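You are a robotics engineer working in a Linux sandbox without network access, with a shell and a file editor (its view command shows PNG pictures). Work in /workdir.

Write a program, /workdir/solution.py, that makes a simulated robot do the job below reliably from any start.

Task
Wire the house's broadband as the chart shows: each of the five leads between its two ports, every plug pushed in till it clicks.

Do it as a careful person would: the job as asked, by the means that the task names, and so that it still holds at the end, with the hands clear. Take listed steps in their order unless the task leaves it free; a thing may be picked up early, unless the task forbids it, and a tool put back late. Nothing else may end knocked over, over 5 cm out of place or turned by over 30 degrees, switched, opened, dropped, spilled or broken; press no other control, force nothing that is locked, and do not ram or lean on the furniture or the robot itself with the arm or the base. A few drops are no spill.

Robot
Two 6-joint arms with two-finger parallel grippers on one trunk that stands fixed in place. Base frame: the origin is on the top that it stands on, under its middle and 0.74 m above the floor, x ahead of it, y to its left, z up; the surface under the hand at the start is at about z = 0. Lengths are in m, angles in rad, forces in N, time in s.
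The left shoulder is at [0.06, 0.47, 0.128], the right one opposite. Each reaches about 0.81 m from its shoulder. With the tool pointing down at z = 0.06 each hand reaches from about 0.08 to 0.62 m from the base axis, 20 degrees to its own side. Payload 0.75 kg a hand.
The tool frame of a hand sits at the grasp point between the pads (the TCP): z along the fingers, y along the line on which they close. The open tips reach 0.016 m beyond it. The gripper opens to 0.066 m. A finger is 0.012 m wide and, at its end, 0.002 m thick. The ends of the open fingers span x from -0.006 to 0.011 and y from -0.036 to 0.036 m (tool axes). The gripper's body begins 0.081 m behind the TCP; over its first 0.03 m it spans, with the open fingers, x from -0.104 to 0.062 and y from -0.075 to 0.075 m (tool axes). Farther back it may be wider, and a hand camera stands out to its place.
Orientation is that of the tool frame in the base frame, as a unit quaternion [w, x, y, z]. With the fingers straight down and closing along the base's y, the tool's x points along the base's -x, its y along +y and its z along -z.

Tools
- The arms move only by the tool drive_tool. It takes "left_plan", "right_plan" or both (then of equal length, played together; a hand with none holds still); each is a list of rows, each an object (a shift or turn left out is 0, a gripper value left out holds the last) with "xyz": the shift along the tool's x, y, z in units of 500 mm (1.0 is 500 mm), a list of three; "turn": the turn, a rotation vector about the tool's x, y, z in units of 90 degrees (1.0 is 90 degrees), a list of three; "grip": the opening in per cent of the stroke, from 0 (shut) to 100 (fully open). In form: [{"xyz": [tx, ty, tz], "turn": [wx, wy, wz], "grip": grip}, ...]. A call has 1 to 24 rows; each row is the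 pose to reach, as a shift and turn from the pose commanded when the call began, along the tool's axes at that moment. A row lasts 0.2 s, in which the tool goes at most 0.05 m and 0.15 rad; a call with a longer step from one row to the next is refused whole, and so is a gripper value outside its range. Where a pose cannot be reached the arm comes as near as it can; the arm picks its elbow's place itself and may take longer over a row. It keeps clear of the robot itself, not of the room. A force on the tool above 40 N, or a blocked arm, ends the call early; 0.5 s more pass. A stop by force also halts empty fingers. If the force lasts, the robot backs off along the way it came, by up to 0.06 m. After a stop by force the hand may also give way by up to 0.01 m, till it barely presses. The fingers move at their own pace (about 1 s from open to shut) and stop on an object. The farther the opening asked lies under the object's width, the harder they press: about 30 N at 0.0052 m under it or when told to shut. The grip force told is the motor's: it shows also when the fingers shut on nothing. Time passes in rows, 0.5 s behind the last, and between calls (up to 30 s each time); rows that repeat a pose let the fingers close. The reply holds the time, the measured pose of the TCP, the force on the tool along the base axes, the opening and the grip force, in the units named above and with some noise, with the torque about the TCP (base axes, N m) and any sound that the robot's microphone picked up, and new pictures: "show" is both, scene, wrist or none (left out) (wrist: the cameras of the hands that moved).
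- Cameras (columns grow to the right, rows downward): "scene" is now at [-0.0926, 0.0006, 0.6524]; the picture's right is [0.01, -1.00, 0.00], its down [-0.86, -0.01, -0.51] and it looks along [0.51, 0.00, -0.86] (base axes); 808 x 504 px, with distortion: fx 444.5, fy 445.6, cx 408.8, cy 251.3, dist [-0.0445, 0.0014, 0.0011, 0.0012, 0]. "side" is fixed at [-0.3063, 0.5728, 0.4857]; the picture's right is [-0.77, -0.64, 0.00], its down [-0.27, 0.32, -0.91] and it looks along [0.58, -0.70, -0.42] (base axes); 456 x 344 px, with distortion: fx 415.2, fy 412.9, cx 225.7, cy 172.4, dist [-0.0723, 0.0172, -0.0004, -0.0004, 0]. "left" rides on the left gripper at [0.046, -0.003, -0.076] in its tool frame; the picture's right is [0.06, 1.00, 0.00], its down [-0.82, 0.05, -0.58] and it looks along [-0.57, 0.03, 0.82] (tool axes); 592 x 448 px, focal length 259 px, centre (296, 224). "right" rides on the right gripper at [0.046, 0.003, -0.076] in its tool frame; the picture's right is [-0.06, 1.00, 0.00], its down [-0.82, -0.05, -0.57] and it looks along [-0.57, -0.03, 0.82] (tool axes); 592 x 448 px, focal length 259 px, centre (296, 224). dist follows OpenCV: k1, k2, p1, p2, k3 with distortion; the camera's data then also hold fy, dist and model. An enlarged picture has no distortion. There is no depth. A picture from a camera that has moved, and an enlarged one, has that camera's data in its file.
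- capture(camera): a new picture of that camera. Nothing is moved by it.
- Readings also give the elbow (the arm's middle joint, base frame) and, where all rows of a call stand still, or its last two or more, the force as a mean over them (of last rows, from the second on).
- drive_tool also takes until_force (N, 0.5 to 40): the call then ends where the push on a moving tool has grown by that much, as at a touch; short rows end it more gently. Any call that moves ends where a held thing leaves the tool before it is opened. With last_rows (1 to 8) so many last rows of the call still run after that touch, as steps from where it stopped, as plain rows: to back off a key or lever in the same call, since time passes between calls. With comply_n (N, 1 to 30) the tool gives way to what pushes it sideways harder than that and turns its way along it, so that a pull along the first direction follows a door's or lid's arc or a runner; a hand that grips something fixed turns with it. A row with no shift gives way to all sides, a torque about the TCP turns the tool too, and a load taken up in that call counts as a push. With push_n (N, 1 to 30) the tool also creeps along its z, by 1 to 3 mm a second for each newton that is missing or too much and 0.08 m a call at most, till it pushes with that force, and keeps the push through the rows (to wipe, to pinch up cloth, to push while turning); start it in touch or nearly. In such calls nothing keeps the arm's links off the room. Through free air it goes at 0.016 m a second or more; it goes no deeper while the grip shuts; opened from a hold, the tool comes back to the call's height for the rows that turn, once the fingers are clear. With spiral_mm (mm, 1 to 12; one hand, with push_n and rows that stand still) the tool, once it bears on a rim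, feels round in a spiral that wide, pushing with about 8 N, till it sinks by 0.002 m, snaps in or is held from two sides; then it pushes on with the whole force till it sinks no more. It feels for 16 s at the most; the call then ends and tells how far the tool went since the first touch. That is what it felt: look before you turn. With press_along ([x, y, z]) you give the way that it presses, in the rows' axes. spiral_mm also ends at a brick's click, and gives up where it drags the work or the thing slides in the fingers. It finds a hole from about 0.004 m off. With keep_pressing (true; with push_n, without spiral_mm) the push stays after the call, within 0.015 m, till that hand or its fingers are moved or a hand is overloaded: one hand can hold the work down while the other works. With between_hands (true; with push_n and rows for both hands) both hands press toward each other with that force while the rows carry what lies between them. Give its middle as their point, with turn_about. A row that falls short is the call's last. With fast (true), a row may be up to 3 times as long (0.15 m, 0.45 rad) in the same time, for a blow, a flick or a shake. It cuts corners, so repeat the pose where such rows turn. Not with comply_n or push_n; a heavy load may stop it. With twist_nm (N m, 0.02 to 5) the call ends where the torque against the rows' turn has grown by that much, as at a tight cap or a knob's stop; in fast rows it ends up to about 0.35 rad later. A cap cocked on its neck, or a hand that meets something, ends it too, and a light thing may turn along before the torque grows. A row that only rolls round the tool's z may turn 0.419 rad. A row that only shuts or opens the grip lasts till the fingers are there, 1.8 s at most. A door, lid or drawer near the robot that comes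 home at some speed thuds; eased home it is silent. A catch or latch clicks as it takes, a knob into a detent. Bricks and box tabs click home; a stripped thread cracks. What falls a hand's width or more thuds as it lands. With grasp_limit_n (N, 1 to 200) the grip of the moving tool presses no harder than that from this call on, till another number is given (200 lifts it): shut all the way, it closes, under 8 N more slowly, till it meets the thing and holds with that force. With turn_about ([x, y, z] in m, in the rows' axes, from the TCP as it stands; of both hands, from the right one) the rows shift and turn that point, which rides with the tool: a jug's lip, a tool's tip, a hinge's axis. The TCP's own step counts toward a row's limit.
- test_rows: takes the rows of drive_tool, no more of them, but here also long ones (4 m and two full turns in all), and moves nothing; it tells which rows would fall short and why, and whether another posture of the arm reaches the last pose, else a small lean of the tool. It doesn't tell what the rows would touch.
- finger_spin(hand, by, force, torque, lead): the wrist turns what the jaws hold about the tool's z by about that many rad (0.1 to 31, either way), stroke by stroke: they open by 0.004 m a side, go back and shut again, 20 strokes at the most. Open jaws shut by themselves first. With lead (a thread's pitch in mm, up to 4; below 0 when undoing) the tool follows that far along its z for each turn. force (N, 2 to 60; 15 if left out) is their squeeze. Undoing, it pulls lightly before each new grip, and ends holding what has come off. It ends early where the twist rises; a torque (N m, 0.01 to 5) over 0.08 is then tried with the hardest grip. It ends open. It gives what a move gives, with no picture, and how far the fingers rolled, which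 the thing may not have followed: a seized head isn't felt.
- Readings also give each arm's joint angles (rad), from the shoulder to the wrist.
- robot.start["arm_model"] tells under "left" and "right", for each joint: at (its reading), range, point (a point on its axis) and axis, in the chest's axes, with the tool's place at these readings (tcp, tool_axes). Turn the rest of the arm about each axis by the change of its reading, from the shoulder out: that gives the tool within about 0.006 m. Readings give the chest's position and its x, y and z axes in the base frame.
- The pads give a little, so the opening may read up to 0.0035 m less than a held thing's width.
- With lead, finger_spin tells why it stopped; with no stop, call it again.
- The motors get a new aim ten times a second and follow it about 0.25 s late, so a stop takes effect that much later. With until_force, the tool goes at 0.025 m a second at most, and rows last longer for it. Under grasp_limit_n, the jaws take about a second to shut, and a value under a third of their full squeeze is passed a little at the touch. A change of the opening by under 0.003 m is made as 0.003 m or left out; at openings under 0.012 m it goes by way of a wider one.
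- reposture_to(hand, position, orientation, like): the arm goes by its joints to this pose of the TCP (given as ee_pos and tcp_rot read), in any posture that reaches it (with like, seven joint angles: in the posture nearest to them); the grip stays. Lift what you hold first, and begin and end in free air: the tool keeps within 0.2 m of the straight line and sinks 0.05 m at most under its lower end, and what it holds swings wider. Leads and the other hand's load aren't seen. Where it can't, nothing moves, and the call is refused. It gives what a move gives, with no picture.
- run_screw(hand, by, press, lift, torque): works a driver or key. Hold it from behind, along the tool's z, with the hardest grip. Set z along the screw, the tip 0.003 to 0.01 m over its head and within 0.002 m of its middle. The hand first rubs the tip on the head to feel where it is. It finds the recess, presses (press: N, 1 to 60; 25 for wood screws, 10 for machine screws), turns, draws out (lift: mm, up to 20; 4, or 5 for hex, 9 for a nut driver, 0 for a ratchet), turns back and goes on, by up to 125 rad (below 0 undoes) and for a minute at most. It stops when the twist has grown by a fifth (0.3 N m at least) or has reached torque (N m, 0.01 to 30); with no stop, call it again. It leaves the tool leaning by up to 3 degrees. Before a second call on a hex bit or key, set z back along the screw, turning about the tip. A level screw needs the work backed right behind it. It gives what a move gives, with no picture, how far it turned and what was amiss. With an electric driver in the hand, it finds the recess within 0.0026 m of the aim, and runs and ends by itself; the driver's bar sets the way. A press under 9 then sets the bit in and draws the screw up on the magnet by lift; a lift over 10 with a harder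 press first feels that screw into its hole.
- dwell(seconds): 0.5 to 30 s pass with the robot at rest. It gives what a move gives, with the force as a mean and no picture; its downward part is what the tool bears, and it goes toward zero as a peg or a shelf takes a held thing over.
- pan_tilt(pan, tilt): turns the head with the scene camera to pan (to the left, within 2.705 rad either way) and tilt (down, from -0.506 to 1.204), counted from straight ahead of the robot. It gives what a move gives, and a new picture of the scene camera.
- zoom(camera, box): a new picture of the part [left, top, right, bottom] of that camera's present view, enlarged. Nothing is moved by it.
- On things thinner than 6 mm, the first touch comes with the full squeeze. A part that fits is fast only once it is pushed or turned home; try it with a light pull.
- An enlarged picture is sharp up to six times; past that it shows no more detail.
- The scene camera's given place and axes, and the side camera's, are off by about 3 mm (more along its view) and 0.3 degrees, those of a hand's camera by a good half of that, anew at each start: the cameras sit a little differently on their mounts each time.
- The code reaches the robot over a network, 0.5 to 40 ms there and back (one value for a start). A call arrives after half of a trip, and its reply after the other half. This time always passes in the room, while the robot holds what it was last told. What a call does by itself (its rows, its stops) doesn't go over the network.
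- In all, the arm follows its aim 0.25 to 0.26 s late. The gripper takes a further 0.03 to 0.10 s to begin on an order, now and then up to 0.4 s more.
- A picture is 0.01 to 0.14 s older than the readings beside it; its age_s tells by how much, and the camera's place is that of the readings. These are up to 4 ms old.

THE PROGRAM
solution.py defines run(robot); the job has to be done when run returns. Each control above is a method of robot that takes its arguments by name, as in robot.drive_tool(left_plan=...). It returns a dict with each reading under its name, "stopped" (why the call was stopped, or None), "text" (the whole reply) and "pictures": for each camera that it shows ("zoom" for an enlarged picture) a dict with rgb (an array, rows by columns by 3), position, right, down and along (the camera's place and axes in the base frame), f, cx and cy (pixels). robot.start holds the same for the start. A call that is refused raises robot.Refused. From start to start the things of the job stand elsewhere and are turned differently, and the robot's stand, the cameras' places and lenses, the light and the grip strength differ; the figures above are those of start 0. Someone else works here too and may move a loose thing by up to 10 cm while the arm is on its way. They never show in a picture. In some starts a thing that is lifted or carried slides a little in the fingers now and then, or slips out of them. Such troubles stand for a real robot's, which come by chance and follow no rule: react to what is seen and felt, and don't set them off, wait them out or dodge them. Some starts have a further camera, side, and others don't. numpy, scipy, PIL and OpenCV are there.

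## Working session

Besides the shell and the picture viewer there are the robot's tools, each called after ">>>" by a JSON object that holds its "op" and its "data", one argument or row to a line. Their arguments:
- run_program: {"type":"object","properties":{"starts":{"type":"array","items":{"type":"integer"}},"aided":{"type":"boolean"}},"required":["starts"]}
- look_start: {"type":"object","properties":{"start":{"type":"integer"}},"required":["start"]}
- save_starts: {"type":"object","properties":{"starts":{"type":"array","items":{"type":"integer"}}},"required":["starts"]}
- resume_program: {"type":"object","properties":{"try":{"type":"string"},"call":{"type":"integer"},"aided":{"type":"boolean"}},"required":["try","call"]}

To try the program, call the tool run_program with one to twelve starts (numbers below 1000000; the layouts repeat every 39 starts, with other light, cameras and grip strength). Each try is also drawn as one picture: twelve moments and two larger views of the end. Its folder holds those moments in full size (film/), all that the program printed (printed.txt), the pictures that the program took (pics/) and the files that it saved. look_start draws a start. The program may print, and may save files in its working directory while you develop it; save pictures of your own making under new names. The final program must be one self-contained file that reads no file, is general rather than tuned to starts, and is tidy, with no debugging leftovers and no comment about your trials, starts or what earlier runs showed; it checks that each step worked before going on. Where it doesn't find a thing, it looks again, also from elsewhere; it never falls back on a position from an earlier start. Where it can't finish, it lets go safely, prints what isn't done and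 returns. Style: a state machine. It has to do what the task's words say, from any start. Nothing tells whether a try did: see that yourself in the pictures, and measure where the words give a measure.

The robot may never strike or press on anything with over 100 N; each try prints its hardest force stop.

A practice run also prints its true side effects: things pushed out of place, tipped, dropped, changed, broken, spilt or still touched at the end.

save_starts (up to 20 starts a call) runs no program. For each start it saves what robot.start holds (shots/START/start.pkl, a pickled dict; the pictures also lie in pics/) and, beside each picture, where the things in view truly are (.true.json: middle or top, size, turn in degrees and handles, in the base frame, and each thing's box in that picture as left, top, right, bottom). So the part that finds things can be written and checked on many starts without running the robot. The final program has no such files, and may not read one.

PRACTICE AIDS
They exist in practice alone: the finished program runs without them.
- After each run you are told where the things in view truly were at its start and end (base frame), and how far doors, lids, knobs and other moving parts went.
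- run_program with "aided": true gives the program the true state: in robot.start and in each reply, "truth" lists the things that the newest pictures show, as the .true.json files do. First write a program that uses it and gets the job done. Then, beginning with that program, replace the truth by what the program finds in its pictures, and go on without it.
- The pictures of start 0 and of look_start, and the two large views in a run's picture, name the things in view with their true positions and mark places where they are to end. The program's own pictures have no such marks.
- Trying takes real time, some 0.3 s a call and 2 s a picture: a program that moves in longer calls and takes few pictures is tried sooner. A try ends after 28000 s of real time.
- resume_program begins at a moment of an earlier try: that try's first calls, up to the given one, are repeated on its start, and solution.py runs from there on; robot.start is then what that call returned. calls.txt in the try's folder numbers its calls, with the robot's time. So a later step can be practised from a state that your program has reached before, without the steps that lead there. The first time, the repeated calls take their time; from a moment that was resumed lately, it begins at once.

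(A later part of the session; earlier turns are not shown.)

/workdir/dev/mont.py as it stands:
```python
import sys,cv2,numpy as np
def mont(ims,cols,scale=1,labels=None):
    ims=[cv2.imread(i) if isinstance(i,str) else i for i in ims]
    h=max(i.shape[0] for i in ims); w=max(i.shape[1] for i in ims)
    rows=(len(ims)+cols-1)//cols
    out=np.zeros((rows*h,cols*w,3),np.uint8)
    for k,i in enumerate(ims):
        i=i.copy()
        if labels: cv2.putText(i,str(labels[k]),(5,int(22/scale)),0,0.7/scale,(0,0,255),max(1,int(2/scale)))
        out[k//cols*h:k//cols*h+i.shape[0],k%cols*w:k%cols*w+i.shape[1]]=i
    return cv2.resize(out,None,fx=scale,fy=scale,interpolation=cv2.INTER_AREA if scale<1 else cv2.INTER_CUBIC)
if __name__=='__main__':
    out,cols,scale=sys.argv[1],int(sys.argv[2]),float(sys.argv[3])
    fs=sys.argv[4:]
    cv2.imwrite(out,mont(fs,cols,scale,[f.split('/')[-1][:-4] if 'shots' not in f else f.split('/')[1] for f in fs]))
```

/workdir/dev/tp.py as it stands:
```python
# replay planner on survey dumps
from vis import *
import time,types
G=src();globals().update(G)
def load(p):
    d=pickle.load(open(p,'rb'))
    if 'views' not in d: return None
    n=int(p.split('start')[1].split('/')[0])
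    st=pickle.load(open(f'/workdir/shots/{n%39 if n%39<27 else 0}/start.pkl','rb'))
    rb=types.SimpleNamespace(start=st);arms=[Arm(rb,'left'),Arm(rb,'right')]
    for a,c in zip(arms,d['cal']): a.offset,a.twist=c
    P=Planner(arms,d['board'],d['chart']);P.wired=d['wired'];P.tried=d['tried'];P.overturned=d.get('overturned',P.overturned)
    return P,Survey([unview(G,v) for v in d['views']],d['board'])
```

View /workdir/dev/v/m.png

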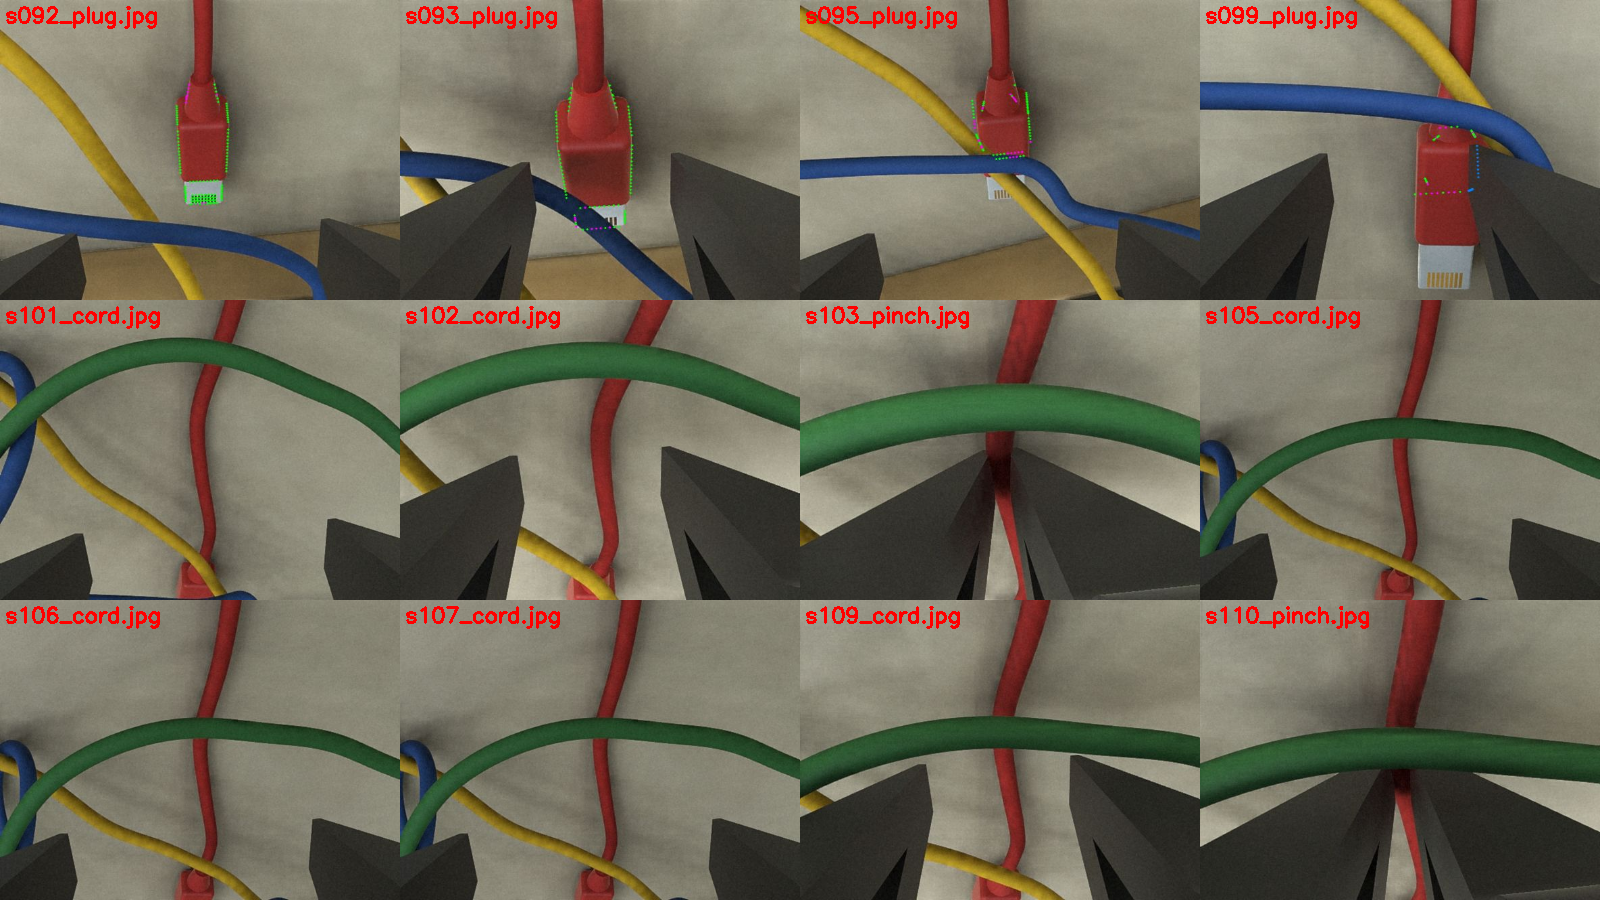

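```bash
cd /workdir/dev && python3 top.py 079_start126 9,10,11,12,13,14,15,16 0.0 0.42 -0.32 0.36; awk '($1>515 && $1<552) || ($1>634 && $1<690)' ../runs/079_start126/log.txt | cut -c1-200 | grep -v ' way ' | head -120
```

```text
17 surveys
      517.3 go r moved [-743 -443 166 449 587 -924] err [-1 -6 -6 2 -1 2] lead [-2 -5 -10 1 4 -4] tcp [1 0 3] q [ 0.08 -0.57  2.12 -0.02  1.58  0.07]
517.3 state survey 
   517.3 survey gree>LAN 1 wire0 29.2 | gree>LAN 1 shift220 30.2 | gree>ROOM 2 shift220 31.1 | gree>LAN 1 draw175 34.0 | gree>LAN 1 draw185 34.1 | gree>LAN 1 draw195 34.2 | gree>LAN 1 draw205 34.3 | g
517.3 step green LAN 1 left wire 0 
517.3 state hover 
      524.1 go l moved [1052 535 88 -637 -740 1508] err [11 -2 7 -6 -1 20] lead [-11 -0 -6 0 -2 -18] tcp [-3 -0 -1] q [ 1.14 -0.01  2.21 -0.63  0.86  1.6 ]
   524.1 plug 0.963 True 0.819 [-1.3 1.8 0.5 0.9 -0.1 -0.7] s082
524.1 state descend 
      525.8 go l moved [-6 -11 9 5 -8 -23] err [5 -2 4 -1 -0 7] lead [-7 -19 -3 1 -3 -10] tcp [-2 0 -0] q [ 1.13 -0.03  2.22 -0.63  0.85  1.57]
      527.7 go l moved [-82 136 12 -97 -162 60] err [-2 -0 0 -1 -7 -1] lead [-1 -2 -6 -4 4 4] tcp [0 -1 -0] q [ 1.05  0.11  2.23 -0.72  0.69  1.63]
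   529.0 plug 0.928 True 0.937 [2.9 -0.3 -0.6 0.3 -1.0 -0.3] s083
529.0 state straddle 
      530.6 go l moved [-18 19 -9 -9 -16 -7] err [-3 1 -4 5 2 -8] lead [1 -3 -10 -10 -5 8] tcp [1 0 0] q [ 1.03  0.13  2.22 -0.73  0.68  1.63]
   530.6 down [0.9 0.0 0.4 0.0 0.0 0.0] [-3.   2.1  0.9] 
      532.3 go l moved [-17 41 -0 -40 -39 33] err [0 -2 0 1 2 -3] lead [-3 -1 -6 -6 -5 6] tcp [-0 0 1] q [ 1.02  0.17  2.22 -0.78  0.64  1.66]
   532.3 down [-0.2 0.3 0.6 0.0 0.0 0.0] [-3.2  1.6  5.5] 
532.3 state grasp 
   533.2 width 0.0129 
533.2 state lift 
      536.1 go l moved [77 -221 -61 188 257 -186] err [3 -1 1 0 0 7] lead [-3 -21 -16 0 3 -9] tcp [-1 -0 0] q [ 1.09 -0.05  2.16 -0.59  0.89  1.48]
   536.1 held True 0.826 [1.2 0.2 -2.2 -0.1 -22.1 0.7] s084
536.1 trouble lift the plug has slid too far in the fingers 
536.1 state recover 
      538.2 go l moved [0 2 0 -2 0 0] err [0 0 0 0 0 0] lead [0 -12 -7 -3 -0 -0] tcp [0 0 0] q [ 1.09 -0.05  2.16 -0.59  0.89  1.48]
538.2 state lay_down 
   538.2 lay [0.27 0.21 0.03] [0.27 0.21 0.03] 0.088 
      542.4 go l moved [-164 163 -6 464 -81 -470] err [-4 3 0 1 -2 1] lead [4 -6 2 -5 -2 2] tcp [1 1 -1] q [ 0.93  0.11  2.16 -0.12  0.81  1.01]
      543.7 go l moved [5 5 5 -11 -12 11] err [-0 -7 -1 -7 5 6] lead [3 5 3 3 -9 -3] tcp [1 1 3] q [ 0.93  0.11  2.16 -0.14  0.8   1.02]
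543.7 state let_go 
545.0 state withdraw 
      548.6 go l moved [-65 -162 -391 42 545 -144] err [6 5 1 1 -4 2] lead [-8 -8 -17 1 7 -4] tcp [-1 -2 -2] q [ 0.87 -0.05  1.77 -0.09  1.35  0.87]
      551.3 go l moved [-776 -502 338 96 260 -776] err [0 -3 3 2 -0 5] lead [-3 -8 -3 1 3 -8] tcp [-1 -0 -0] q [ 0.09 -0.55  2.11  0.    1.61  0.1 ]
551.3 state survey 
   551.3 survey gree>ROOM 2 wire0 24.6 | gree>ROOM 2 lay0 26.1 | gree>ROOM 2 lay125 29.8 | gree>LAN 1 wire0 30.0 | gree>ROOM 2 lay115 30.3 | gree>ROOM 2 lay135 30.8 | gree>LAN 1 lay0 31.5 | gree>ROOM 
551.3 step green ROOM 2 left lay 0 
551.3 state hover 
      636.0 go l moved [-944 -812 676 451 392 -1057] err [16 -3 1 -1 5 11] lead [-18 -9 -1 4 -2 -14] tcp [-2 -3 0] q [ 0.11 -0.55  2.11 -0.    1.61  0.1 ]
636.0 state survey 
   636.0 survey gree>ROOM 2 wire0 1.2 | gree>ROOM 2 lay30 2.2 | gree>ROOM 2 lay45 2.4 | gree>ROOM 2 lay55 2.6 | gree>ROOM 2 lay0 2.7 | gree>ROOM 2 lay65 2.9 | gree>ROOM 2 lay75 3.1 | gree>ROOM 2 lay85
636.0 step green ROOM 2 right lay 0.03 
636.0 state hover 
      646.9 go r moved [1231 1238 -963 -456 -569 954] err [0 -6 11 -4 -9 4] lead [-0 0 -12 -2 4 -1] tcp [-0 -1 0] q [ 1.31  0.67  1.15 -0.47  1.01  1.02]
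   646.9 plug 0.93 True 0.664 [-7.5 0.9 4.1 1.1 2.0 1.6] s100
646.9 state descend 
      650.6 go r moved [8 -34 44 6 -14 -13] err [2 -2 6 -0 -1 7] lead [1 -36 -6 1 -3 -10] tcp [-1 -1 -1] q [ 1.32  0.64  1.2  -0.47  1.    1.01]
      652.5 go r moved [-34 115 -57 -16 -70 -2] err [2 -4 8 -8 -5 9] lead [-4 -2 -24 2 0 -12] tcp [-0 -1 0] q [ 1.29  0.75  1.14 -0.48  0.93  1.  ]
   654.1 plug 0.723 False 0.744 [5.5 -8.0 -2.9 1.5 11.7 -1.9] s101
654.1 state straddle 
      658.2 go r moved [-65 145 -321 237 279 -213] err [7 -5 11 3 -7 -1] lead [-10 -1 -28 -1 9 -2] tcp [-5 1 -0] q [ 1.22  0.9   0.81 -0.24  1.21  0.79]
      659.7 go r moved [-8 6 -12 3 9 -13] err [8 0 3 2 2 -5] lead [-10 -7 -19 -5 -0 2] tcp [-5 1 -1] q [ 1.21  0.9   0.8  -0.24  1.22  0.78]
   659.7 down [-0.9 0.7 -1.0 0.0 0.0 0.0] [-5.5 -9.4  0. ] 
      661.2 go r moved [-6 9 2 -5 -31 11] err [-0 -10 6 -1 -10 -0] lead [-2 4 -22 -4 5 3] tcp [1 1 5] q [ 1.21  0.92  0.8  -0.24  1.2   0.79]
   661.2 down [0.2 1.0 4.9 0.0 0.0 0.0] [0.4 0.  1.8] 
      662.8 go r moved [-3 10 -5 -2 2 -2] err [-1 -8 3 -2 -3 -1] lead [-2 1 -19 1 5 1] tcp [1 0 4] q [ 1.21  0.93  0.79 -0.25  1.2   0.79]
   662.8 down [0.1 -0.0 4.1 0.0 0.0 0.0] [-0.5 -0.7  2.2] 
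662.8 state grasp 
   664.3 width 0.0024 
   664.3 pinch green {'grey': 0.0, 'blue': 0.0, 'green': 1.1, 'yellow': 0.0, 'red': 0.0} s102
664.3 state lift 
      667.0 go r moved [10 -101 -49 14 162 -23] err [-9 8 9 6 -2 -1] lead [9 -49 -25 -4 4 -2] tcp [4 -3 -8] q [ 1.21  0.83  0.74 -0.23  1.37  0.76]
667.0 state lay_down 
   667.0 lay [0.2  0.04 0.02] [0.22 0.04 0.02] 0.088 
   669.6 stopped stopped in row 10 (right hand): the force on the tool passed its limit at 40 N (the readings are from after the stop); the commanded pose is now the measured one 
669.6 trouble lay_down the right arm stopped in row 10 (right hand): the force on the tool passed its limit at 40 N (the readings are from after the stop) 
669.6 state put_back 
   669.6 lay [0.31 0.1  0.03] [0.31 0.1  0.03] 0.088 
      674.4 go r moved [-11 139 -104 66 -175 -416] err [4 -7 10 -4 -8 2] lead [-4 0 -10 -1 4 0] tcp [-2 1 2] q [ 1.21  0.93  0.78 -0.25  1.21  0.78]
      675.9 go r moved [-4 10 -15 4 -0 -0] err [1 3 -18 1 7 -1] lead [-3 -10 2 -0 -11 2] tcp [0 3 4] q [ 1.21  0.94  0.76 -0.24  1.22  0.78]
      677.2 go r moved [-3 0 15 -8 -13 6] err [-3 2 -9 -6 2 3] lead [2 -30 9 1 -6 -0] tcp [3 0 2] q [ 1.2   0.94  0.78 -0.25  1.2   0.79]
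677.2 state let_go 
679.0 state withdraw 
      681.3 go r moved [-1 -21 -157 15 172 -46] err [-1 4 6 1 -9 1] lead [1 -28 -15 -3 7 -1] tcp [0 0 -4] q [ 1.2   0.92  0.62 -0.23  1.38  0.74]
      686.2 go r moved [-1109 -1497 1519 207 205 -665] err [12 -9 5 -3 3 8] lead [-14 -2 -21 -0 -0 -11] tcp [-2 1 0] q [ 0.09 -0.57  2.13 -0.02  1.59  0.07]
686.2 state survey 
   686.2 survey gree>ROOM 2 wire0 1.0 | gree>ROOM 2 lay0 2.5 | gree>ROOM 2 lay30 2.7 | gree>ROOM 2 lay45 2.9 | gree>ROOM 2 lay55 3.1 | gree>ROOM 2 lay65 3.4 | gree>ROOM 2 lay75 3.6 | gree>ROOM 2 lay85
686.2 step green ROOM 2 right lay 0.03 
686.2 state hover 
```

View /workdir/dev/v/m.png

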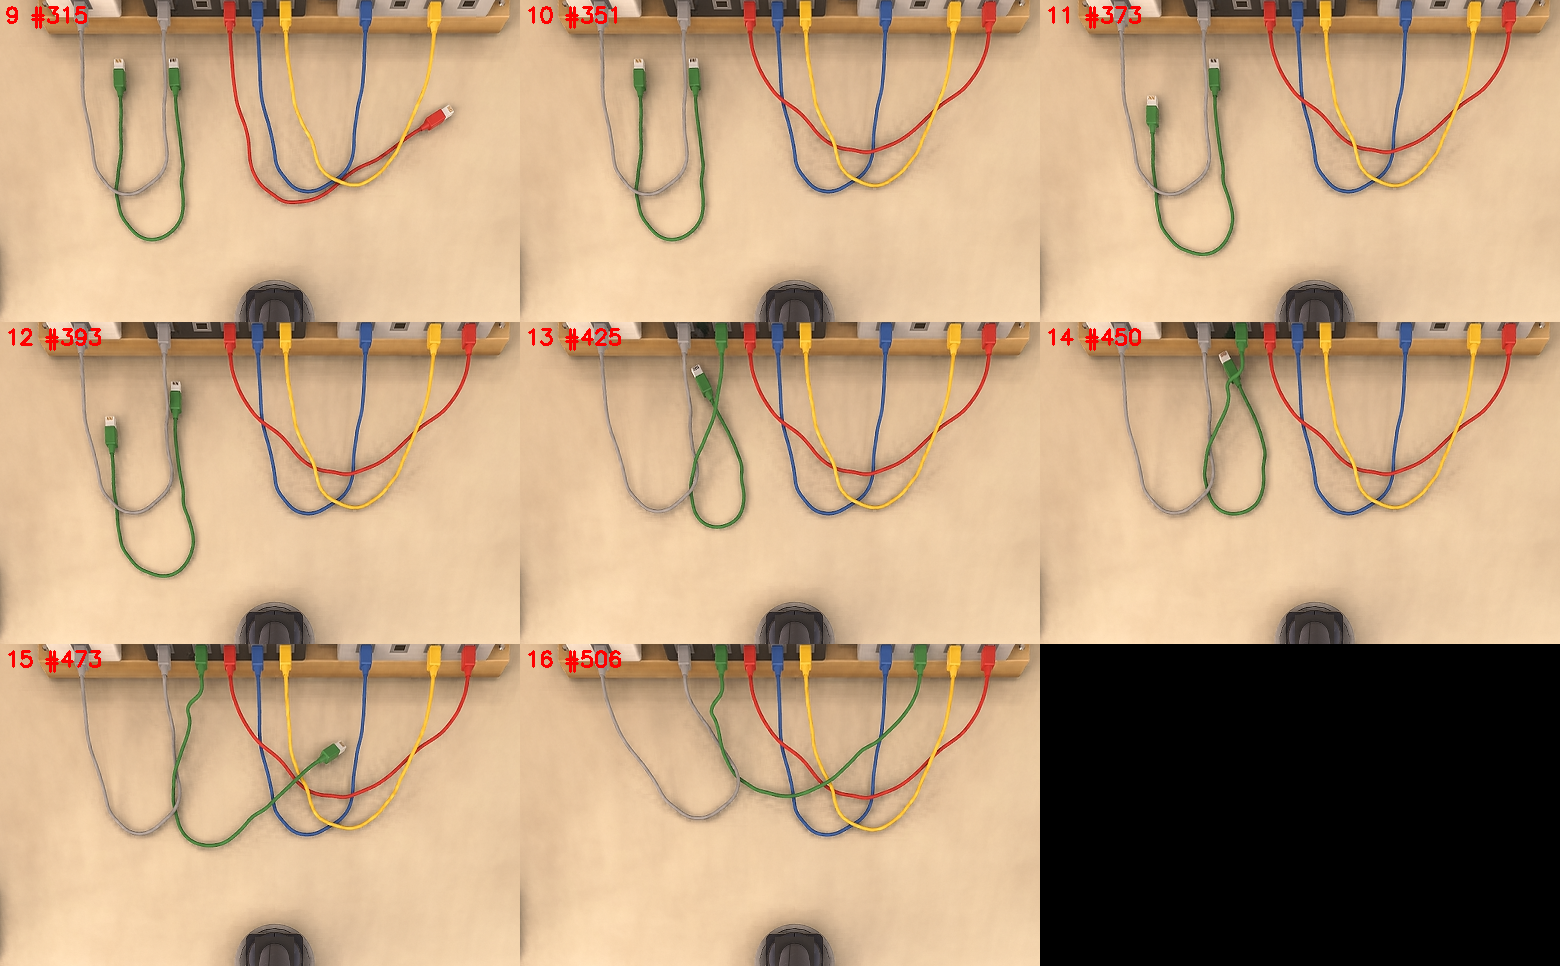

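```bash
cd /workdir && cat src/e_arm.py src/d_survey.py
```

```text
# ------------------------------------------------------------------- the arms

JOINTS = [0, 1, 3, 4, 5, 6]                                   # the six that move, of the seven that are read
SAG = np.array([0, 24, 17.7, 70, 46, 0]) * 1e-3               # how far a joint gives to its load (rad)
FRICTION = np.array([2.5, 1.9, 8, 3, 3.2, 2.6]) * 1e-3        # how far it trails its aim (rad),
LOADED_FRICTION = np.array([0, 15.6, 0, 0, 0, 0]) * 1e-3      # and how much farther under its load
STIFFNESS = np.array([60, 300, 350, 75, 140, 10])             # N m per rad
MOST_GIVE = 0.069                                             # how far the tool's aim may lie beyond it
FIRM_TOUCH = 12                                               # a force that the joints' friction does not explain
HAND_MIDDLE = np.array([-0.008, 0, -0.11])                    # where the hand's weight acts, tool frame
OPEN = 0.066
FINGER_TIP = np.array([[8.5, 0, 16], [-1.5, 0, 16]]) * MM     # the corners of a finger's end, tool frame
# Points on the gripper's body, and on it and the half-open fingers, tool frame.
BODY = grid(range(-104, 63, 15), range(-75, 76, 15), [-81]) * MM
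HAND = np.r_[BODY, np.array([(x, side * y, z) for z in range(16, -82, -6) for side in (-1, 1)
                             for x in np.linspace(-4.3 + 0.17 * z, 10.1 - 0.1 * z, 3)
                             for y in np.linspace(13, 13 + np.interp(z, [-81, -30, 16], [45, 38, 2]), 7)]) * MM]


class Trouble(Exception):
    """A step did not work."""


class Stopped(Trouble):
    """The robot ended a move early."""


def tool_turn(lean):
    """The tool's axes with the fingers down and leaning forward by this angle."""
    return rot((0, -lean, 0)) @ np.diag([-1.0, 1.0, -1.0])


def above(T, height):
    return pose((0, 0, height)) @ T


def behind_tool(T, distance):
    return T @ pose((0, 0, -distance))


def line(start, end, pace):
    """The poses after start on the straight way to end, at most pace apart."""
    step = difference(start, end)
    rows = int(max(1, np.ceil(norm(step[:3]) / pace), np.ceil(norm(step[3:]) / min(0.14, 4.5 * pace))))
    return [stepped(start, step * k / rows) for k in range(1, rows + 1)]


def finger_edges(width):
    """The outline of the fingers' ends, as the hand's camera sees it."""
    edges, y = Edges(), width / 2 / MM + 0.15
    for s in (-1, 1):
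        scale = np.array([1, s, 1]) * MM
        edges.line(scale * [7.5, y, 16], scale * [-0.5, y, 16], (0, -s, 0), 10, 1)
        edges.line(scale * [-1.8, y, 14], scale * [-5.25, y, -6], (-1, 0, 0), 12, 1)
        edges.line(scale * [8.7, y + 3.6, 14], scale * [10.1, y + 14.8, 0], (1, 0, 0), 12, 1)
    return edges.table()


class Chain:
    """The kinematics of an arm."""

    def __init__(self, model, chest):
        self.at = np.array(model["at"])[JOINTS]
        self.limits = np.array(model["range"])[JOINTS]
        self.points = move(chest, np.array(model["point"])[JOINTS])
        self.axes = unit(np.array(model["axis"])[JOINTS]) @ chest[:3, :3].T
        self.tool = chest @ pose(model["tcp"], rotvec(np.array(model["tool_axes"]).T))
        self.wrist = move(inv(self.tool), self.points[4])
        self.span = norm(np.diff(self.points[[1, 2, 4]], axis=0)).sum()

    def forward(self, q):
        """The tool's pose, the joints' axes and a point on each."""
        T, axes, points = np.eye(4), [], []
        for turn, axis, point in zip(rot(self.axes * (q - self.at)[:, None]), self.axes, self.points):
            axes.append(T[:3, :3] @ axis)
            points.append(move(T, point))
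            T = T @ pose(point - turn @ point, turn)
        return T @ self.tool, np.array(axes), np.array(points)

    def inverse(self, T, q):
        """The joint angles for a pose, found from q on, or None."""
        for _ in range(40):
            now, axes, points = self.forward(q)
            error = np.r_[T[:3, 3] - now[:3, 3], rotvec(T[:3, :3] @ now[:3, :3].T)]
            if norm(error) < 1e-5:
                return q
            J = np.c_[np.cross(axes, now[:3, 3] - points), axes].T
            step = np.linalg.solve(J.T @ J + 1e-4 * np.eye(6), J.T @ error)
            q = (q + step * min(1, 0.4 / norm(step))).clip(*self.limits.T)
        return None

    def lead(self, q, way, push=None):
        """How far the motors must aim beyond q for the joints to get there, each turning its way (-1 to 1).
        push is a point in the tool's frame and the force that it is to press with."""
        tool, axes, points = self.forward(q)
        elbow, wrist, hand = (np.cross(axes, place - points)[:, 2]
                              for place in (points[2], points[4], move(tool, HAND_MIDDLE)))
        load = 0.5 * elbow * (np.arange(6) < 2) + 0.5 * wrist + hand
        torque = 0 if push is None else np.cross(axes, move(tool, push[0]) - points) @ push[1]
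        return SAG * load + way * (FRICTION + LOADED_FRICTION * np.abs(load)) + torque / STIFFNESS

    def ease(self, T):
        """From 0 to 1: how far a pose lies from a stretched arm, a straight wrist, the joints' ends and the trunk."""
        wrist, shoulder = move(T, self.wrist), self.points[1]
        stretch = (self.span - norm(wrist - shoulder) - 0.006) / 0.03
        room = min(norm(wrist[:2] - FEET[0]) - 0.15, norm((wrist - shoulder)[:2]) - 0.135,
                   norm((move(T, BODY) - shoulder)[:, :2]).min() - 0.1) / 0.04
        if min(stretch, room) <= 0:
            return 0.0
        q = self.inverse(T, self.at)
        if q is None:
            return 0.0
        ends = (np.abs(q[:, None] - self.limits).min() - 0.08) / 0.2
        return float(np.clip(min(stretch, room, ends, (q[4] - 0.08) / 0.3), 0, 1))


class Arm:
    """One arm. Poses passed in and out are true ones: the readings, corrected by what the hand's camera has seen."""

    def __init__(self, robot, side):
        self.robot, self.side = robot, side
        self.sign = 1 if side == "left" else -1
        start = robot.start
        self.chain = Chain(start["arm_model"][side], pose(start["chest position"], np.array(start["chest axes"]).T))
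        self.offset, self.twist = self.proven = np.zeros(3), np.eye(3)  # the correction, and the last that held good
        self.clicked = False
        self.note(start)
        self.aim, self.aim_lost = self.read, True
        self.wide = View(start["pictures"][side])
        self.mount = self.camera = inv(self.read) @ self.wide.T
        self.white = None

    def note(self, reply):
        side = self.side
        w, x, y, z = reply[side + "_tcp_rot"]
        self.reply = reply
        self.clicked |= any(line.startswith("heard") and "snap" in line for line in reply["text"].splitlines())
        self.read = pose(reply[side + "_ee_pos"], Rotation.from_quat([x, y, z, w]).as_matrix())
        self.force = np.array(reply[side + "_wrist_force"], float)
        self.width = reply[side + "_gripper_width"]
        self.q = np.array(reply[side + "_joint angles"])[JOINTS]

    def true(self, T):
        return pose(T[:3, 3] + self.offset, T[:3, :3] @ self.twist)

    def as_read(self, T):
        return pose(T[:3, 3] - self.offset, T[:3, :3] @ self.twist.T)

    @property
    def tool(self):
        return self.true(self.read)

    def correct(self, view, truly):
        """Takes note that the camera truly was at this pose when it took the picture."""
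        read, tool = self.as_read(view.T @ inv(self.camera)), truly @ inv(self.camera)
        self.offset, self.twist = tool[:3, 3] - read[:3, 3], rot(rotvec(read[:3, :3].T @ tool[:3, :3]))

    def ease(self, *poses):
        least = 1.0
        for T in poses:
            least = least and min(least, self.chain.ease(self.as_read(T)))
        return least

    def drive(self, aims, opening=None):
        """Sends the motors through these aims (as read)."""
        aims = [aim for a, b in zip([self.aim] + aims, aims) for aim in line(a, b, 0.048)]
        for first in range(0, len(aims), 24):
            rows = []
            for aim in aims[first:first + 24]:
                step = difference(self.aim, aim)
                rows.append({"xyz": (step[:3] / 0.5).tolist(), "turn": (step[3:] / (np.pi / 2)).tolist()})
                if opening is not None:
                    rows[-1]["grip"] = float(np.clip(100 * opening / OPEN, 0, 100))
            self.note(self.robot.drive_tool(**{self.side + "_plan": rows}))
            self.aim = aim
            if self.reply["stopped"] or "out of reach" in self.reply["text"]:
                self.aim_lost = True
                trace("stopped", self.reply["stopped"])
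                raise Stopped(f"the {self.side} arm {self.reply['stopped'] or 'fell short of its aim'}")

    def go(self, *targets, pace=0.03, opening=None, push=None):
        """Moves in straight lines through the targets, with the motors' aims making up for sag and friction."""
        if self.aim_lost:
            self.relax()
        aims, start, q = [], self.read, self.q
        for target in map(self.as_read, targets):
            places = [start] + line(start, target, pace)
            postures = []
            for place in places:
                q = self.chain.inverse(place, q)
                if q is None:
                    raise Trouble(f"the {self.side} arm does not reach that far")
                postures.append(q)
            ways = (np.diff(postures, axis=0) * len(places) / 0.002).clip(-1, 1)
            aims += [self.chain.forward(q + self.chain.lead(q, way, push))[0]
                     for q, way in zip(postures, [0.8 * ways[0], *ways])]
            start = target
        self.drive(aims + aims[-1:], opening)

    def settle(self, target, tolerance, **options):
        """Goes to a pose; where something light holds the tool off it, aims a little beyond.
        Gives what it is still off by."""
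        beyond = np.zeros(3)
        for _ in range(3):
            self.go(pose(beyond) @ target, **options)
            error = (self.tool - target)[:3, 3]
            if norm(error) < tolerance or self.force @ unit(error) > FIRM_TOUCH:
                break
            beyond = (beyond - 0.8 * error).clip(np.array([-6, -6, -3]) * MM, 6 * MM)
        return error

    def relax(self):
        """Takes all push off the tool where it stands. After this the motors' aim is known again."""
        q = self.chain.inverse(self.read, self.q)
        q = self.q if q is None else q
        like = np.zeros(7)
        like[JOINTS] = q + self.chain.lead(q, 0)
        aim = self.chain.forward(like[JOINTS])[0]
        orientation = np.roll(Rotation.from_matrix(aim[:3, :3]).as_quat(), 1)
        with suppress(self.robot.Refused):  # close to the robot's body, where the arm halts without any push
            self.note(self.robot.reposture_to(hand=self.side, position=aim[:3, 3].tolist(),
                                              orientation=orientation.tolist(), like=like.tolist()))
        self.aim, self.aim_lost = aim, False

    def grip(self, opening):
        self.drive([self.aim], opening)

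    def press(self, targets, point, force):
        """Moves slowly through the targets while a point, given in the tool's frame, presses with this force,
        or with as much of it as the soft joints allow."""
        rest, loaded = (self.chain.forward(self.q + self.chain.lead(self.q, 0, push))[0]
                        for push in (None, (point, force)))
        self.go(*targets, pace=3 * MM, push=(point, force * MOST_GIVE / max(norm((loaded - rest)[:3, 3]), MOST_GIVE)))

    def park(self):
        """Goes up and aside, out of the head camera's view of the table."""
        self.go(pose((0.24, self.sign * 0.45, 0.22), tool_turn(0)), opening=OPEN)
        self.aim_lost = True  # the other arm's calls may set this one's aim anew

    def look(self, at, zoom):
        """A picture of the hand's camera, enlarged about a point, with the mask of what the fingers hide."""
        size = np.array([self.wide.width, self.wide.height])
        half = size / (2 * zoom)
        middle = self.wide.pixels(move(inv(self.tool @ self.camera), at)).clip(half, size - half)
        box = np.r_[middle - half, middle + half].round().astype(int).tolist()
        view = View(self.robot.zoom(camera=self.side, box=box)["pictures"]["zoom"])
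        view.T = self.true(view.T @ inv(self.mount)) @ self.camera
        hidden = np.zeros((view.height, view.width), np.uint8)
        inner = self.width / 2 / MM + 0.2
        finger = np.array([[9, inner, 16.3], [-1.8, inner, 16.3], [-16.5, inner, -70], [-16.5, inner + 200, -70],
                           [15, inner + 47, -40]]) * MM
        for s in (-1, 1):
            corners = view.pixels(move(inv(self.camera), finger * [1, s, 1]))
            cv2.fillPoly(hidden, [corners.round().astype(np.int32)], 1)
        return view, hidden.astype(np.float32)

    def colour_held(self, expected):
        """The colour of the cord between the shut fingers. A grey one cannot be told from them."""
        view, _ = self.look(move(self.tool, FINGER_TIP[0]), 3.5)
        between = grid(range(0, 11), [-0.7, 0, 0.7], range(6, 16)) * MM
        tones, _ = Tones(view, self.white, 0.1).at(inv(self.camera), between)
        shares = {colour: likeness(tones, colour).mean() * (colour != "grey") + 0.2 * (colour == expected)
                  for colour in HUES}
        trace("pinch", expected, {k: round(float(v), 2) for k, v in shares.items()}, view=view)
        return max(shares, key=shares.get)

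    def find_fingers(self):
        """Finds how the camera sits on the hand, from where it sees the open fingers; tells whether it could."""
        view, _ = self.look(move(self.tool, FINGER_TIP[1]), 1.8)
        table, given = finger_edges(self.width), inv(self.mount)
        fit = fit_edges(view, given, lambda _: table, (given, np.full(6, 0.003)), np.array([7, 5, 3, 2, 1.5, 1]) * MM)
        trace("fingers", self.side, fit.share(), difference(given, fit.T), view=view, fits=[fit])
        if fit.share() > 0.75:
            self.camera = inv(fit.T)
        return fit.share() > 0.75


# ------------------------------------------------- what the head camera shows

BOARD_FRONT = 0.02  # how far the wooden base stands out before the ports
LEAD_LENGTH, CORD_STEP = 0.45, 0.005
FEET = [(-0.06, 0), (0.06, 0.47), (0.06, -0.47)]  # where the head's mast and the two arms stand
FOOT_RADIUS = 0.125
TABLE = (-0.06, 0.62, -0.56, 0.56)  # the part of the top that is searched: x from, x to, y from, y to


def from_robot(points):
    """How far places on the table lie from the robot's feet, or from the strips behind them."""
    return np.min([np.hypot((points[..., 0] - x).clip(0), points[..., 1] - y) for x, y in FEET], 0) - FOOT_RADIUS


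class Head:
    def __init__(self, robot):
        self.robot, self.view, self.angles = robot, None, None

    def turn(self, pan, tilt):
        if (pan, tilt) != self.angles:
            self.view, self.angles = View(self.robot.pan_tilt(pan=pan, tilt=tilt)["pictures"]["scene"]), (pan, tilt)

    def zoom(self, points):
        """An enlarged picture that holds these points."""
        pixels = self.view.pixels(move(inv(self.view.T), points))
        size = np.array([self.view.width, self.view.height])
        half = size / 2 * np.clip((np.ptp(pixels, axis=0) / size).max(), 1 / 6, 1)
        middle = ((pixels.min(0) + pixels.max(0)) / 2).clip(half, size - half)
        box = np.r_[middle - half, middle + half].round().astype(int).tolist()
        return View(self.robot.zoom(camera="scene", box=box)["pictures"]["zoom"])


@dataclass
class Plug:
    colour: str
    T: np.ndarray
    score: float
    overturned: bool


class Survey:
    """The table as some pictures show it: where each lead's colour lies, and the loose plugs."""

    def __init__(self, views, board):
        self.xs, self.ys = np.arange(*TABLE[:2], MM), np.arange(*TABLE[2:], MM)
        self.places = np.float32(grid(self.xs, self.ys, [LYING_HEIGHT])).reshape(len(self.xs), len(self.ys), 3)
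        on_board = move(np.float32(inv(board)), self.places)
        beside = (on_board[..., 1] < BOARD_ENDS[0]) | (on_board[..., 1] > BOARD_ENDS[1])
        self.before = -on_board[..., 0]
        self.low = ((self.before - 0.03) / 0.08).clip(0.2, 1)  # how near to the table a wired cord hangs
        searched = ((self.before > -0.025) | beside) & (from_robot(self.places) > 0)
        self.open = searched & ((self.before > BOARD_FRONT) | beside)
        margins = [view.margin(np.float32(view.pixels(move(np.float32(inv(view.T)), self.places)))) for view in views]
        self.source = np.where(searched & (np.max(margins, 0) > 1), np.argmax(margins, 0), -1)
        self.white = np.median(np.concatenate([
            sample(view.rgb, view.pixels(move(inv(view.T), self.places[self.open & (self.source == k)][::17])))
            for k, view in enumerate(views)]), 0)
        self.tones = [Tones(view, self.white, 0.75) for view in views]
        image = np.zeros(self.places.shape, np.float32)
        for k, tones in enumerate(self.tones):
            image[self.source == k] = tones.at(inv(tones.view.T), self.places[self.source == k])[0]
        self.shade = image.mean(2)
        self.maps = {colour: likeness(image, colour) for colour in HUES}
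        self.maps["grey"] *= 1 - ndimage.maximum_filter(self.maps["blue"], 7)  # a blue cord's rim looks grey
        self.plugs = {colour: self.find_plugs(colour) for colour in HUES if colour != "grey"}
        for plug in itertools.chain(*self.plugs.values()):  # so does every plug's nose
            nose = norm(self.places - move(plug.T, NOSE.mean(0))) < 12 * MM
            self.maps[plug.colour][nose] = np.maximum(self.maps[plug.colour], self.maps["grey"])[nose]
            self.maps["grey"][nose] = 0
        self.plugs["grey"] = self.find_plugs("grey")

    def find_plugs(self, colour):
        """The plugs of a colour, the clearest first."""
        thick = blur(self.maps[colour], 3.5)
        thick *= blur(thick, 12) < 0.7
        peaks = np.argwhere((thick > 0.55) & (thick == ndimage.maximum_filter(thick, 21)) & (self.source >= 0))
        taken, found = [], []
        for i, j in sorted(peaks.tolist(), key=lambda at: (not self.open[at[0], at[1]], -thick[at[0], at[1]])):
            place, tones = self.places[i, j], self.tones[self.source[i, j]]
            if len(taken) == 18 or any(norm(place - other) < 10 * MM for other in taken):
                continue
            taken.append(place)
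            to_camera = inv(tones.view.T)
            poses = [to_camera @ pose(place, (0, 0, yaw)) @ pose(-BOOT.mean(0)) for yaw in np.arange(0, 360, 12) * DEG]
            near = grid(np.arange(-12, 13, 2), np.arange(-12, 13, 2), [0])
            rows, columns = (near[:, :2] + (i, j)).clip(0, np.array(thick.shape) - 1).T
            near = near[thick[rows, columns] > 0.45]
            score, T = best_pose(tones, poses, near * MM @ to_camera[:3, :3].T, colour)
            if score > 0.4:
                poses = [T @ pose(turn=(0, 0, yaw)) for yaw in np.arange(-9, 10, 3) * DEG]
                near = grid(np.arange(-3, 3.1, 0.75), np.arange(-3, 3.1, 0.75), [0])
                score, T = best_pose(tones, poses, near * MM @ to_camera[:3, :3].T, colour)
                found.append(Plug(colour, tones.view.T @ T, score, nose_is_plain(tones, T)))
        plugs = []
        for plug in sorted(found, key=lambda plug: -plug.score):
            middle = move(plug.T, BOOT.mean(0))
            if plug.score > 0.55 and all(norm(move(other.T, BOOT.mean(0)) - middle) > 12 * MM for other in plugs):
                plugs.append(plug)
        return plugs

    def at(self, image, points):
        """A map's values at places on the table."""
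        return sample(np.asarray(image, np.float32), (points[..., 1::-1] - [self.ys[0], self.xs[0]]) / MM)

    def follow(self, colour, start, way):
        """The course of a cord from a place and heading on, across the gaps where it is hidden."""
        cord, turns = blur(self.maps[colour], 1.2), np.linspace(-0.36, 0.36, 7)
        courses, headings, scores = start[None, None, :2], np.array([way]), np.zeros(1)
        best = (0.0, courses[0])
        for _ in range(int(LEAD_LENGTH / CORD_STEP)):
            headings = (headings[:, None] + turns).ravel()
            ends = np.repeat(courses[:, -1], len(turns), 0) + CORD_STEP * np.c_[np.cos(headings), np.sin(headings)]
            scores = (scores[:, None] - 2 * turns ** 2).ravel() + self.at(cord, ends) - 0.25
            order = np.argsort(-scores)
            cells = np.c_[ends / (2 * MM), headings / 0.15][order].round()
            kept = order[np.sort(np.unique(cells, axis=0, return_index=True)[1])[:200]]
            courses = np.concatenate([courses[kept // len(turns)], ends[kept, None]], 1)
            headings, scores = headings[kept], scores[kept]
            best = max(best, (scores[0], courses[0]), key=lambda entry: entry[0])
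        return best[1]

    def whole_course(self, colour):
        """The course of a cord from end to end, for when neither of its plugs shows."""
        cord = blur(self.maps[colour], 1.2) * self.open
        start = self.places[np.unravel_index(cord.argmax(), cord.shape)]
        part = max((self.follow(colour, start, way) for way in np.arange(0, 360, 45) * DEG), key=len)
        return self.follow(colour, part[-1], heading(part[-min(4, len(part))] - part[-1]))

    def hidden_by(self, upper, lower, course):
        """The points on the lower lead's course at which the upper one shows in its stead."""
        points = np.linspace(course, np.r_[course[1:], course[-1:]], 5, endpoint=False, axis=1)
        shown = (self.at(self.maps[upper], points) - self.at(self.maps[lower], points)).clip(0).sum(1)
        return np.flatnonzero(shown > 0.7)

    def own_crossing(self, course):
        """The two points at which a course crosses itself, or none. The upper strand, whose shade runs on
        unbroken, comes first."""
        def strand(k):
            return flat_pose(*course[k - 1:k + 2].mean(0), 0, heading(course[k + 2] - course[k - 2]))

        def unevenness(k):
            shades = self.at(self.shade, move(strand(k), grid(range(-7, 8), [-1, 0, 1], [0]) * MM))
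            return np.abs(shades[3:] - shades[:-3]).mean()

        pairs = [(i, j) for i, j in itertools.combinations(range(4, len(course) - 2), 2) if j > i + 12]
        for i, j in sorted(pairs, key=lambda pair: norm(course[pair[0]] - course[pair[1]]))[:1]:
            before, after = (course[[i - 4, i + 4]] - course[j]) @ strand(j)[:2, 1]
            if norm(course[i] - course[j]) < 4 * MM and before * after < -(4 * MM) ** 2:
                return sorted((i, j), key=unevenness)
        return []

    def hanging(self, colour):
        """The map of a lead that hangs from its ports, as it would show from straight above."""
        eye = self.tones[0].view.T[:3, 3]
        height = np.interp(self.before, [0.04, 0.1, 0.19], [PORT_HEIGHT, 0.038, LYING_HEIGHT])
        scale = (eye[2] - LYING_HEIGHT) / (eye[2] - height)
        return self.at(self.maps[colour], eye + (self.places - eye) * scale[..., None])

    def shows_plug(self, colour, T):
        """How much of a boot of this colour shows at a pose: up to 1, and 1 where it is out of sight."""
        points = move(T, grid(np.arange(-22, -5, 2), [-4, 0, 4], [6]) * MM)
        seen = [tones.at(inv(tones.view.T), points) for tones in self.tones]
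        return max((likeness(tones, colour).mean() for tones, usable in seen if usable.all()), default=1)
```

```bash
cd /workdir/dev && cat rp.py; cat tr.py; cat sw.py; nproc; ls ../runs | sed 's/_.*//' | uniq -c | tail -32; du -sh ../runs; df -h /workdir | tail -1
```

```text
# replay the planner on the head pictures of any run: rp.py RUN_startS idx,...
from tp import *
CH={'grey':['LINE','WAN'],'blue':['LAN 3','ROOM 1'],'green':['LAN 1','ROOM 2'],'yellow':['LAN 4','ROOM 3'],'red':['LAN 2','ROOM 4']}
def heads(run):
    P=[]
    for f in sorted(glob.glob(f'/workdir/runs/{run}/pics/*_zoom.json'),key=lambda f:int(f.split('/')[-1].split('_')[0])):
        if json.load(open(f))['position'][2]>0.55: P.append((int(f.split('/')[-1].split('_')[0]),f[:-5]))
    return P,[(a[1],b[1]) for a,b in zip(P,P[1:]) if b[0]==a[0]+1]
BC={}
def state(run,k):
    P,S=heads(run);n=int(run.split('start')[1])
    if run not in BC: BC[run]=find_board(View(loadpic(P[0][1])))
    board=BC[run];st=pickle.load(open(f'/workdir/shots/{n%39 if n%39<27 else 0}/start.pkl','rb'))
    rb=types.SimpleNamespace(start=st);pl=Planner([Arm(rb,'left'),Arm(rb,'right')],board,CH)
    T=Survey([View(loadpic(f)) for f in S[k]],board)
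    pl.wired={p for c in CH for p in CH[c] if T.shows_plug(c,port_pose(board,p))>0.5}
    loose=sum(p.score>.7 and T.at(T.open,move(p.T,BOOT.mean(0)))>.5 for p in T.plugs['grey'])
    if loose>=2: pl.wired-={'LINE','WAN'}
    elif loose==1 and 'WAN' in pl.wired: pl.wired-={'LINE'}
    return pl,T
def show(pl,T):
    box={}
    G['trace']=lambda tag,*a,steps=(),**k:box.setdefault('steps',[]).append(k['way']) if tag=='way' else None
    s=pl.next_step(T);print('wired',len(pl.wired))
    for e in pl.ends:
        if any(e.under.values()): print('  end',e.colour,e.port,'plug' if e.plug is not None else '-',len(e.course),'cost %.1f'%e.cost,{c:[int(min(v)),int(max(v))] for c,v in e.under.items() if v},'hook'*bool(e.hook))
    print('  ',' | '.join('%s>%s %s%d %.1f'%(t.end.colour[:4],t.end.port,t.errand,t.behind*1000,t.cost) for t in sorted([t for t in box['steps'] if t.arm],key=lambda t:t.cost)[:8]))
    if s:
        print('  =>',s.end.colour,s.end.port,s.errand,s.behind,s.arm.side,'from',s.spot[:2,3],round(yaw_of(s.spot)/DEG),end=' ')
        if s.errand!='wire':
            c,t=(pl.place_for if s.errand!='draw' else pl.draw_for)(s,inv(s.grasp));t=t@inv(s.grasp);print('to',t[:2,3],round(yaw_of(t)/DEG),'cost %.1f'%c,end='')
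        print()
    return s
if __name__=='__main__':
    np.set_printoptions(precision=3)
    for k in eval('['+sys.argv[2]+']'): print(k,end=' ');show(*state(sys.argv[1],k))
import pickle,time,re
np.set_printoptions(precision=2,suppress=True,linewidth=250)
LOG=open('log.txt','w');NS=[0];NOW=[0.]
def _f(a):
    if isinstance(a,np.ndarray) and a.shape==(6,): return '['+' '.join('%.1f'%v for v in np.r_[a[:3]*1000,a[3:]/DEG])+']'
    if isinstance(a,(float,np.floating)): return '%.3g'%a
    return str(a)
def trace(tag,*a,view=None,fits=(),survey=None,steps=(),**k):
    s=''
    if tag=='way': return
    if tag=='nudge':
        print('      %.1f nudge'%NOW[0],*['['+' '.join('%.1f'%v for v in x*1000)+']' for x in a],file=LOG,flush=True);return
    if view is not None:
        im=np.ascontiguousarray(view.rgb[...,::-1].astype(np.uint8))
        for fit in fits:
            px=view.pixels(move(fit.T,fit.table[:,:3]))
            for p,v,g in zip(px,fit.visible,fit.agree):
                if abs(p).max()<5000: cv2.circle(im,(int(p[0]*8),int(p[1]*8)),8,(0,255,0) if g else (255,0,255) if v else (255,128,0),-1,cv2.LINE_AA,3)
        NS[0]+=1;s='s%03d'%NS[0];cv2.imwrite('%s_%s.jpg'%(s,tag),im,[1,80])
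    if survey is not None:
        im=np.zeros(survey.places.shape,np.float32)
        for j,t in enumerate(survey.tones):
            m=sample(t.view.rgb,t.view.pixels(move(inv(t.view.T),survey.places)))
            use=(survey.source==j)|((survey.source<0)&t.view.inside(t.view.pixels(move(inv(t.view.T),survey.places))))
            im[use]=m[use]
        im=np.ascontiguousarray(im[::-1,::-1,::-1].astype(np.uint8))
        P=lambda p:(int((survey.ys[-1]-p[1])*1000),int((survey.xs[-1]-p[0])*1000))
        for c,ps in survey.plugs.items():
            for p in ps:
                cv2.line(im,P(move(p.T,[.013,0,0])),P(move(p.T,[.03,0,0])),(255,0,255),1);cv2.putText(im,'%d'%(p.score*100),P(move(p.T,[.04,0,0])),0,.35,(0,0,0),1)
        for t in steps[:14]:
            if t.behind: cv2.circle(im,P(t.spot[:3,3]),2,(255,255,255),-1)
        NS[0]+=1;s='s%03d'%NS[0];cv2.imwrite('%s_%s.jpg'%(s,tag),im[90:,60:-60],[1,85])
        a=[' | '.join('%s>%s %s%d %.1f'%(t.end.colour[:4],t.end.port,t.errand,t.behind*1000,t.cost) for t in steps[:12])]
    print(('' if tag in('state','step','trouble') else '   ')+'%.1f'%NOW[0],tag,*map(_f,a),s,file=LOG,flush=True)
_note=Arm.note
def _n(self,reply):
    _note(self,reply);NOW[0]=reply['time_s']
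    for l in reply['text'].split('\n'):
        if not re.match(r'(left_|right_|time_s|chest|head p|left joints|right joints|stops so|stopped in|$)',l) and NOW[0]>0: trace('text',l[:200])
Arm.note=_n
_go=Arm.go
def _g(self,*t,**k):
    q0=self.q;r=_go(self,*t,**k);c=self.chain
    q=c.inverse(self.read,self.q);qt=c.inverse(self.as_read(t[-1]),self.q);qa=c.inverse(self.aim,self.q)
    if q is not None and qt is not None and qa is not None:
        F=lambda x:'['+' '.join('%.0f'%v for v in x*1000)+']'
        print('      %.1f go'%NOW[0],self.side[0],'moved',F(q-q0),'err',F(q-qt),'lead',F(qa-q),'tcp',F((self.tool-t[-1])[:3,3]),'q',np.round(q,2),file=LOG,flush=True)
    return r
Arm.go=_g

def _dump(name):
    f=globals()[name]
    def g(tones,*a):
        v=tones.view
        pickle.dump(dict(name=name,png=cv2.imencode('.png',v.rgb.astype(np.uint8))[1],f=v.f,centre=v.centre,T=v.T,hidden=None if tones.hidden is None else cv2.imencode('.png',tones.hidden.astype(np.uint8))[1],white=WH[0],args=a),open('s%03d.pkl'%(NS[0]+1),'wb'))
        return f(tones,*a)
    globals()[name]=g
WH=[0];_ti=Tones.__init__
def _t(self,view,white,*a): WH[0]=white;_ti(self,view,white,*a)
Tones.__init__=_t
for n in ('find_lying','find_held','find_cord'): _dump(n)
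_ns=Planner.next_step
def _x(self,table):
    pickle.dump(dict(views=[dict(png=cv2.imencode('.png',t.view.rgb.astype(np.uint8))[1],f=t.view.f,centre=t.view.centre,T=t.view.T) for t in table.tones],board=self.board,chart=self.chart,wired=self.wired,tried=self.tried,overturned=self.overturned,cal=[(a.offset,a.twist) for a in self.arms]),open('s%03d.pkl'%(NS[0]+1),'wb'))
    return _ns(self,table)
Planner.next_step=_x
from tp import *
import re
from multiprocessing import Pool
def one(a):
    run,s,l=a
    pl,T=load(f'{run}/{s}.pkl');st=pl.next_step(T)
    if st is None: return (run[14:],s,None)
    if st.errand!='shift': return (run[14:],s,l,'NOW',st.end.colour,st.errand,st.behind,round(st.cost,1))
    held=inv(st.grasp);c,tool=pl.place_for(st,held)
    leg=st.behind*rot((0,0,st.legs))@(tool@held)[:3,0]
    return run[14:],s,l,st.arm.side,'%.1f %.1f'%(st.cost,c),tool[:2,3].round(2),round(heading(leg)/DEG),[round(st.arm.ease(above(pose(p*leg)@tool,st.behind+.02)),2) for p in(1.2,.9,.6,.3,0)],'q',st.arm.chain.inverse(st.arm.as_read(above(tool,st.behind+.02)),st.arm.chain.at).round(2)
J=[]
for run in sorted(glob.glob('/workdir/runs/07[2-5]*')):
    n=0
    for l in open(run+'/log.txt'):
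        m=re.search(r' survey .*(s\d+)$',l.strip('\n'))
        if m: s=m[1]
        if re.search(' step .*shift',l) and n<3: J.append((run,s,' '.join(l.split()[2:])));n+=1
with Pool(2) as p:
    for r in p.map(one,J): print(*r)
2
      1 048
      3 049
     11 050
      7 051
      5 052
      1 053
      1 054
      1 055
      8 056
      1 057
      1 058
      1 059
      1 060
      1 061
      1 062
      1 063
     12 064
     12 065
      6 066
     12 067
      2 068
      6 069
      8 070
      1 071
     12 072
     12 073
     12 074
     12 075
      1 076
      1 077
      1 078
     10 079
15G	../runs
/dev/vda        252G   17G   65G  20% /
```

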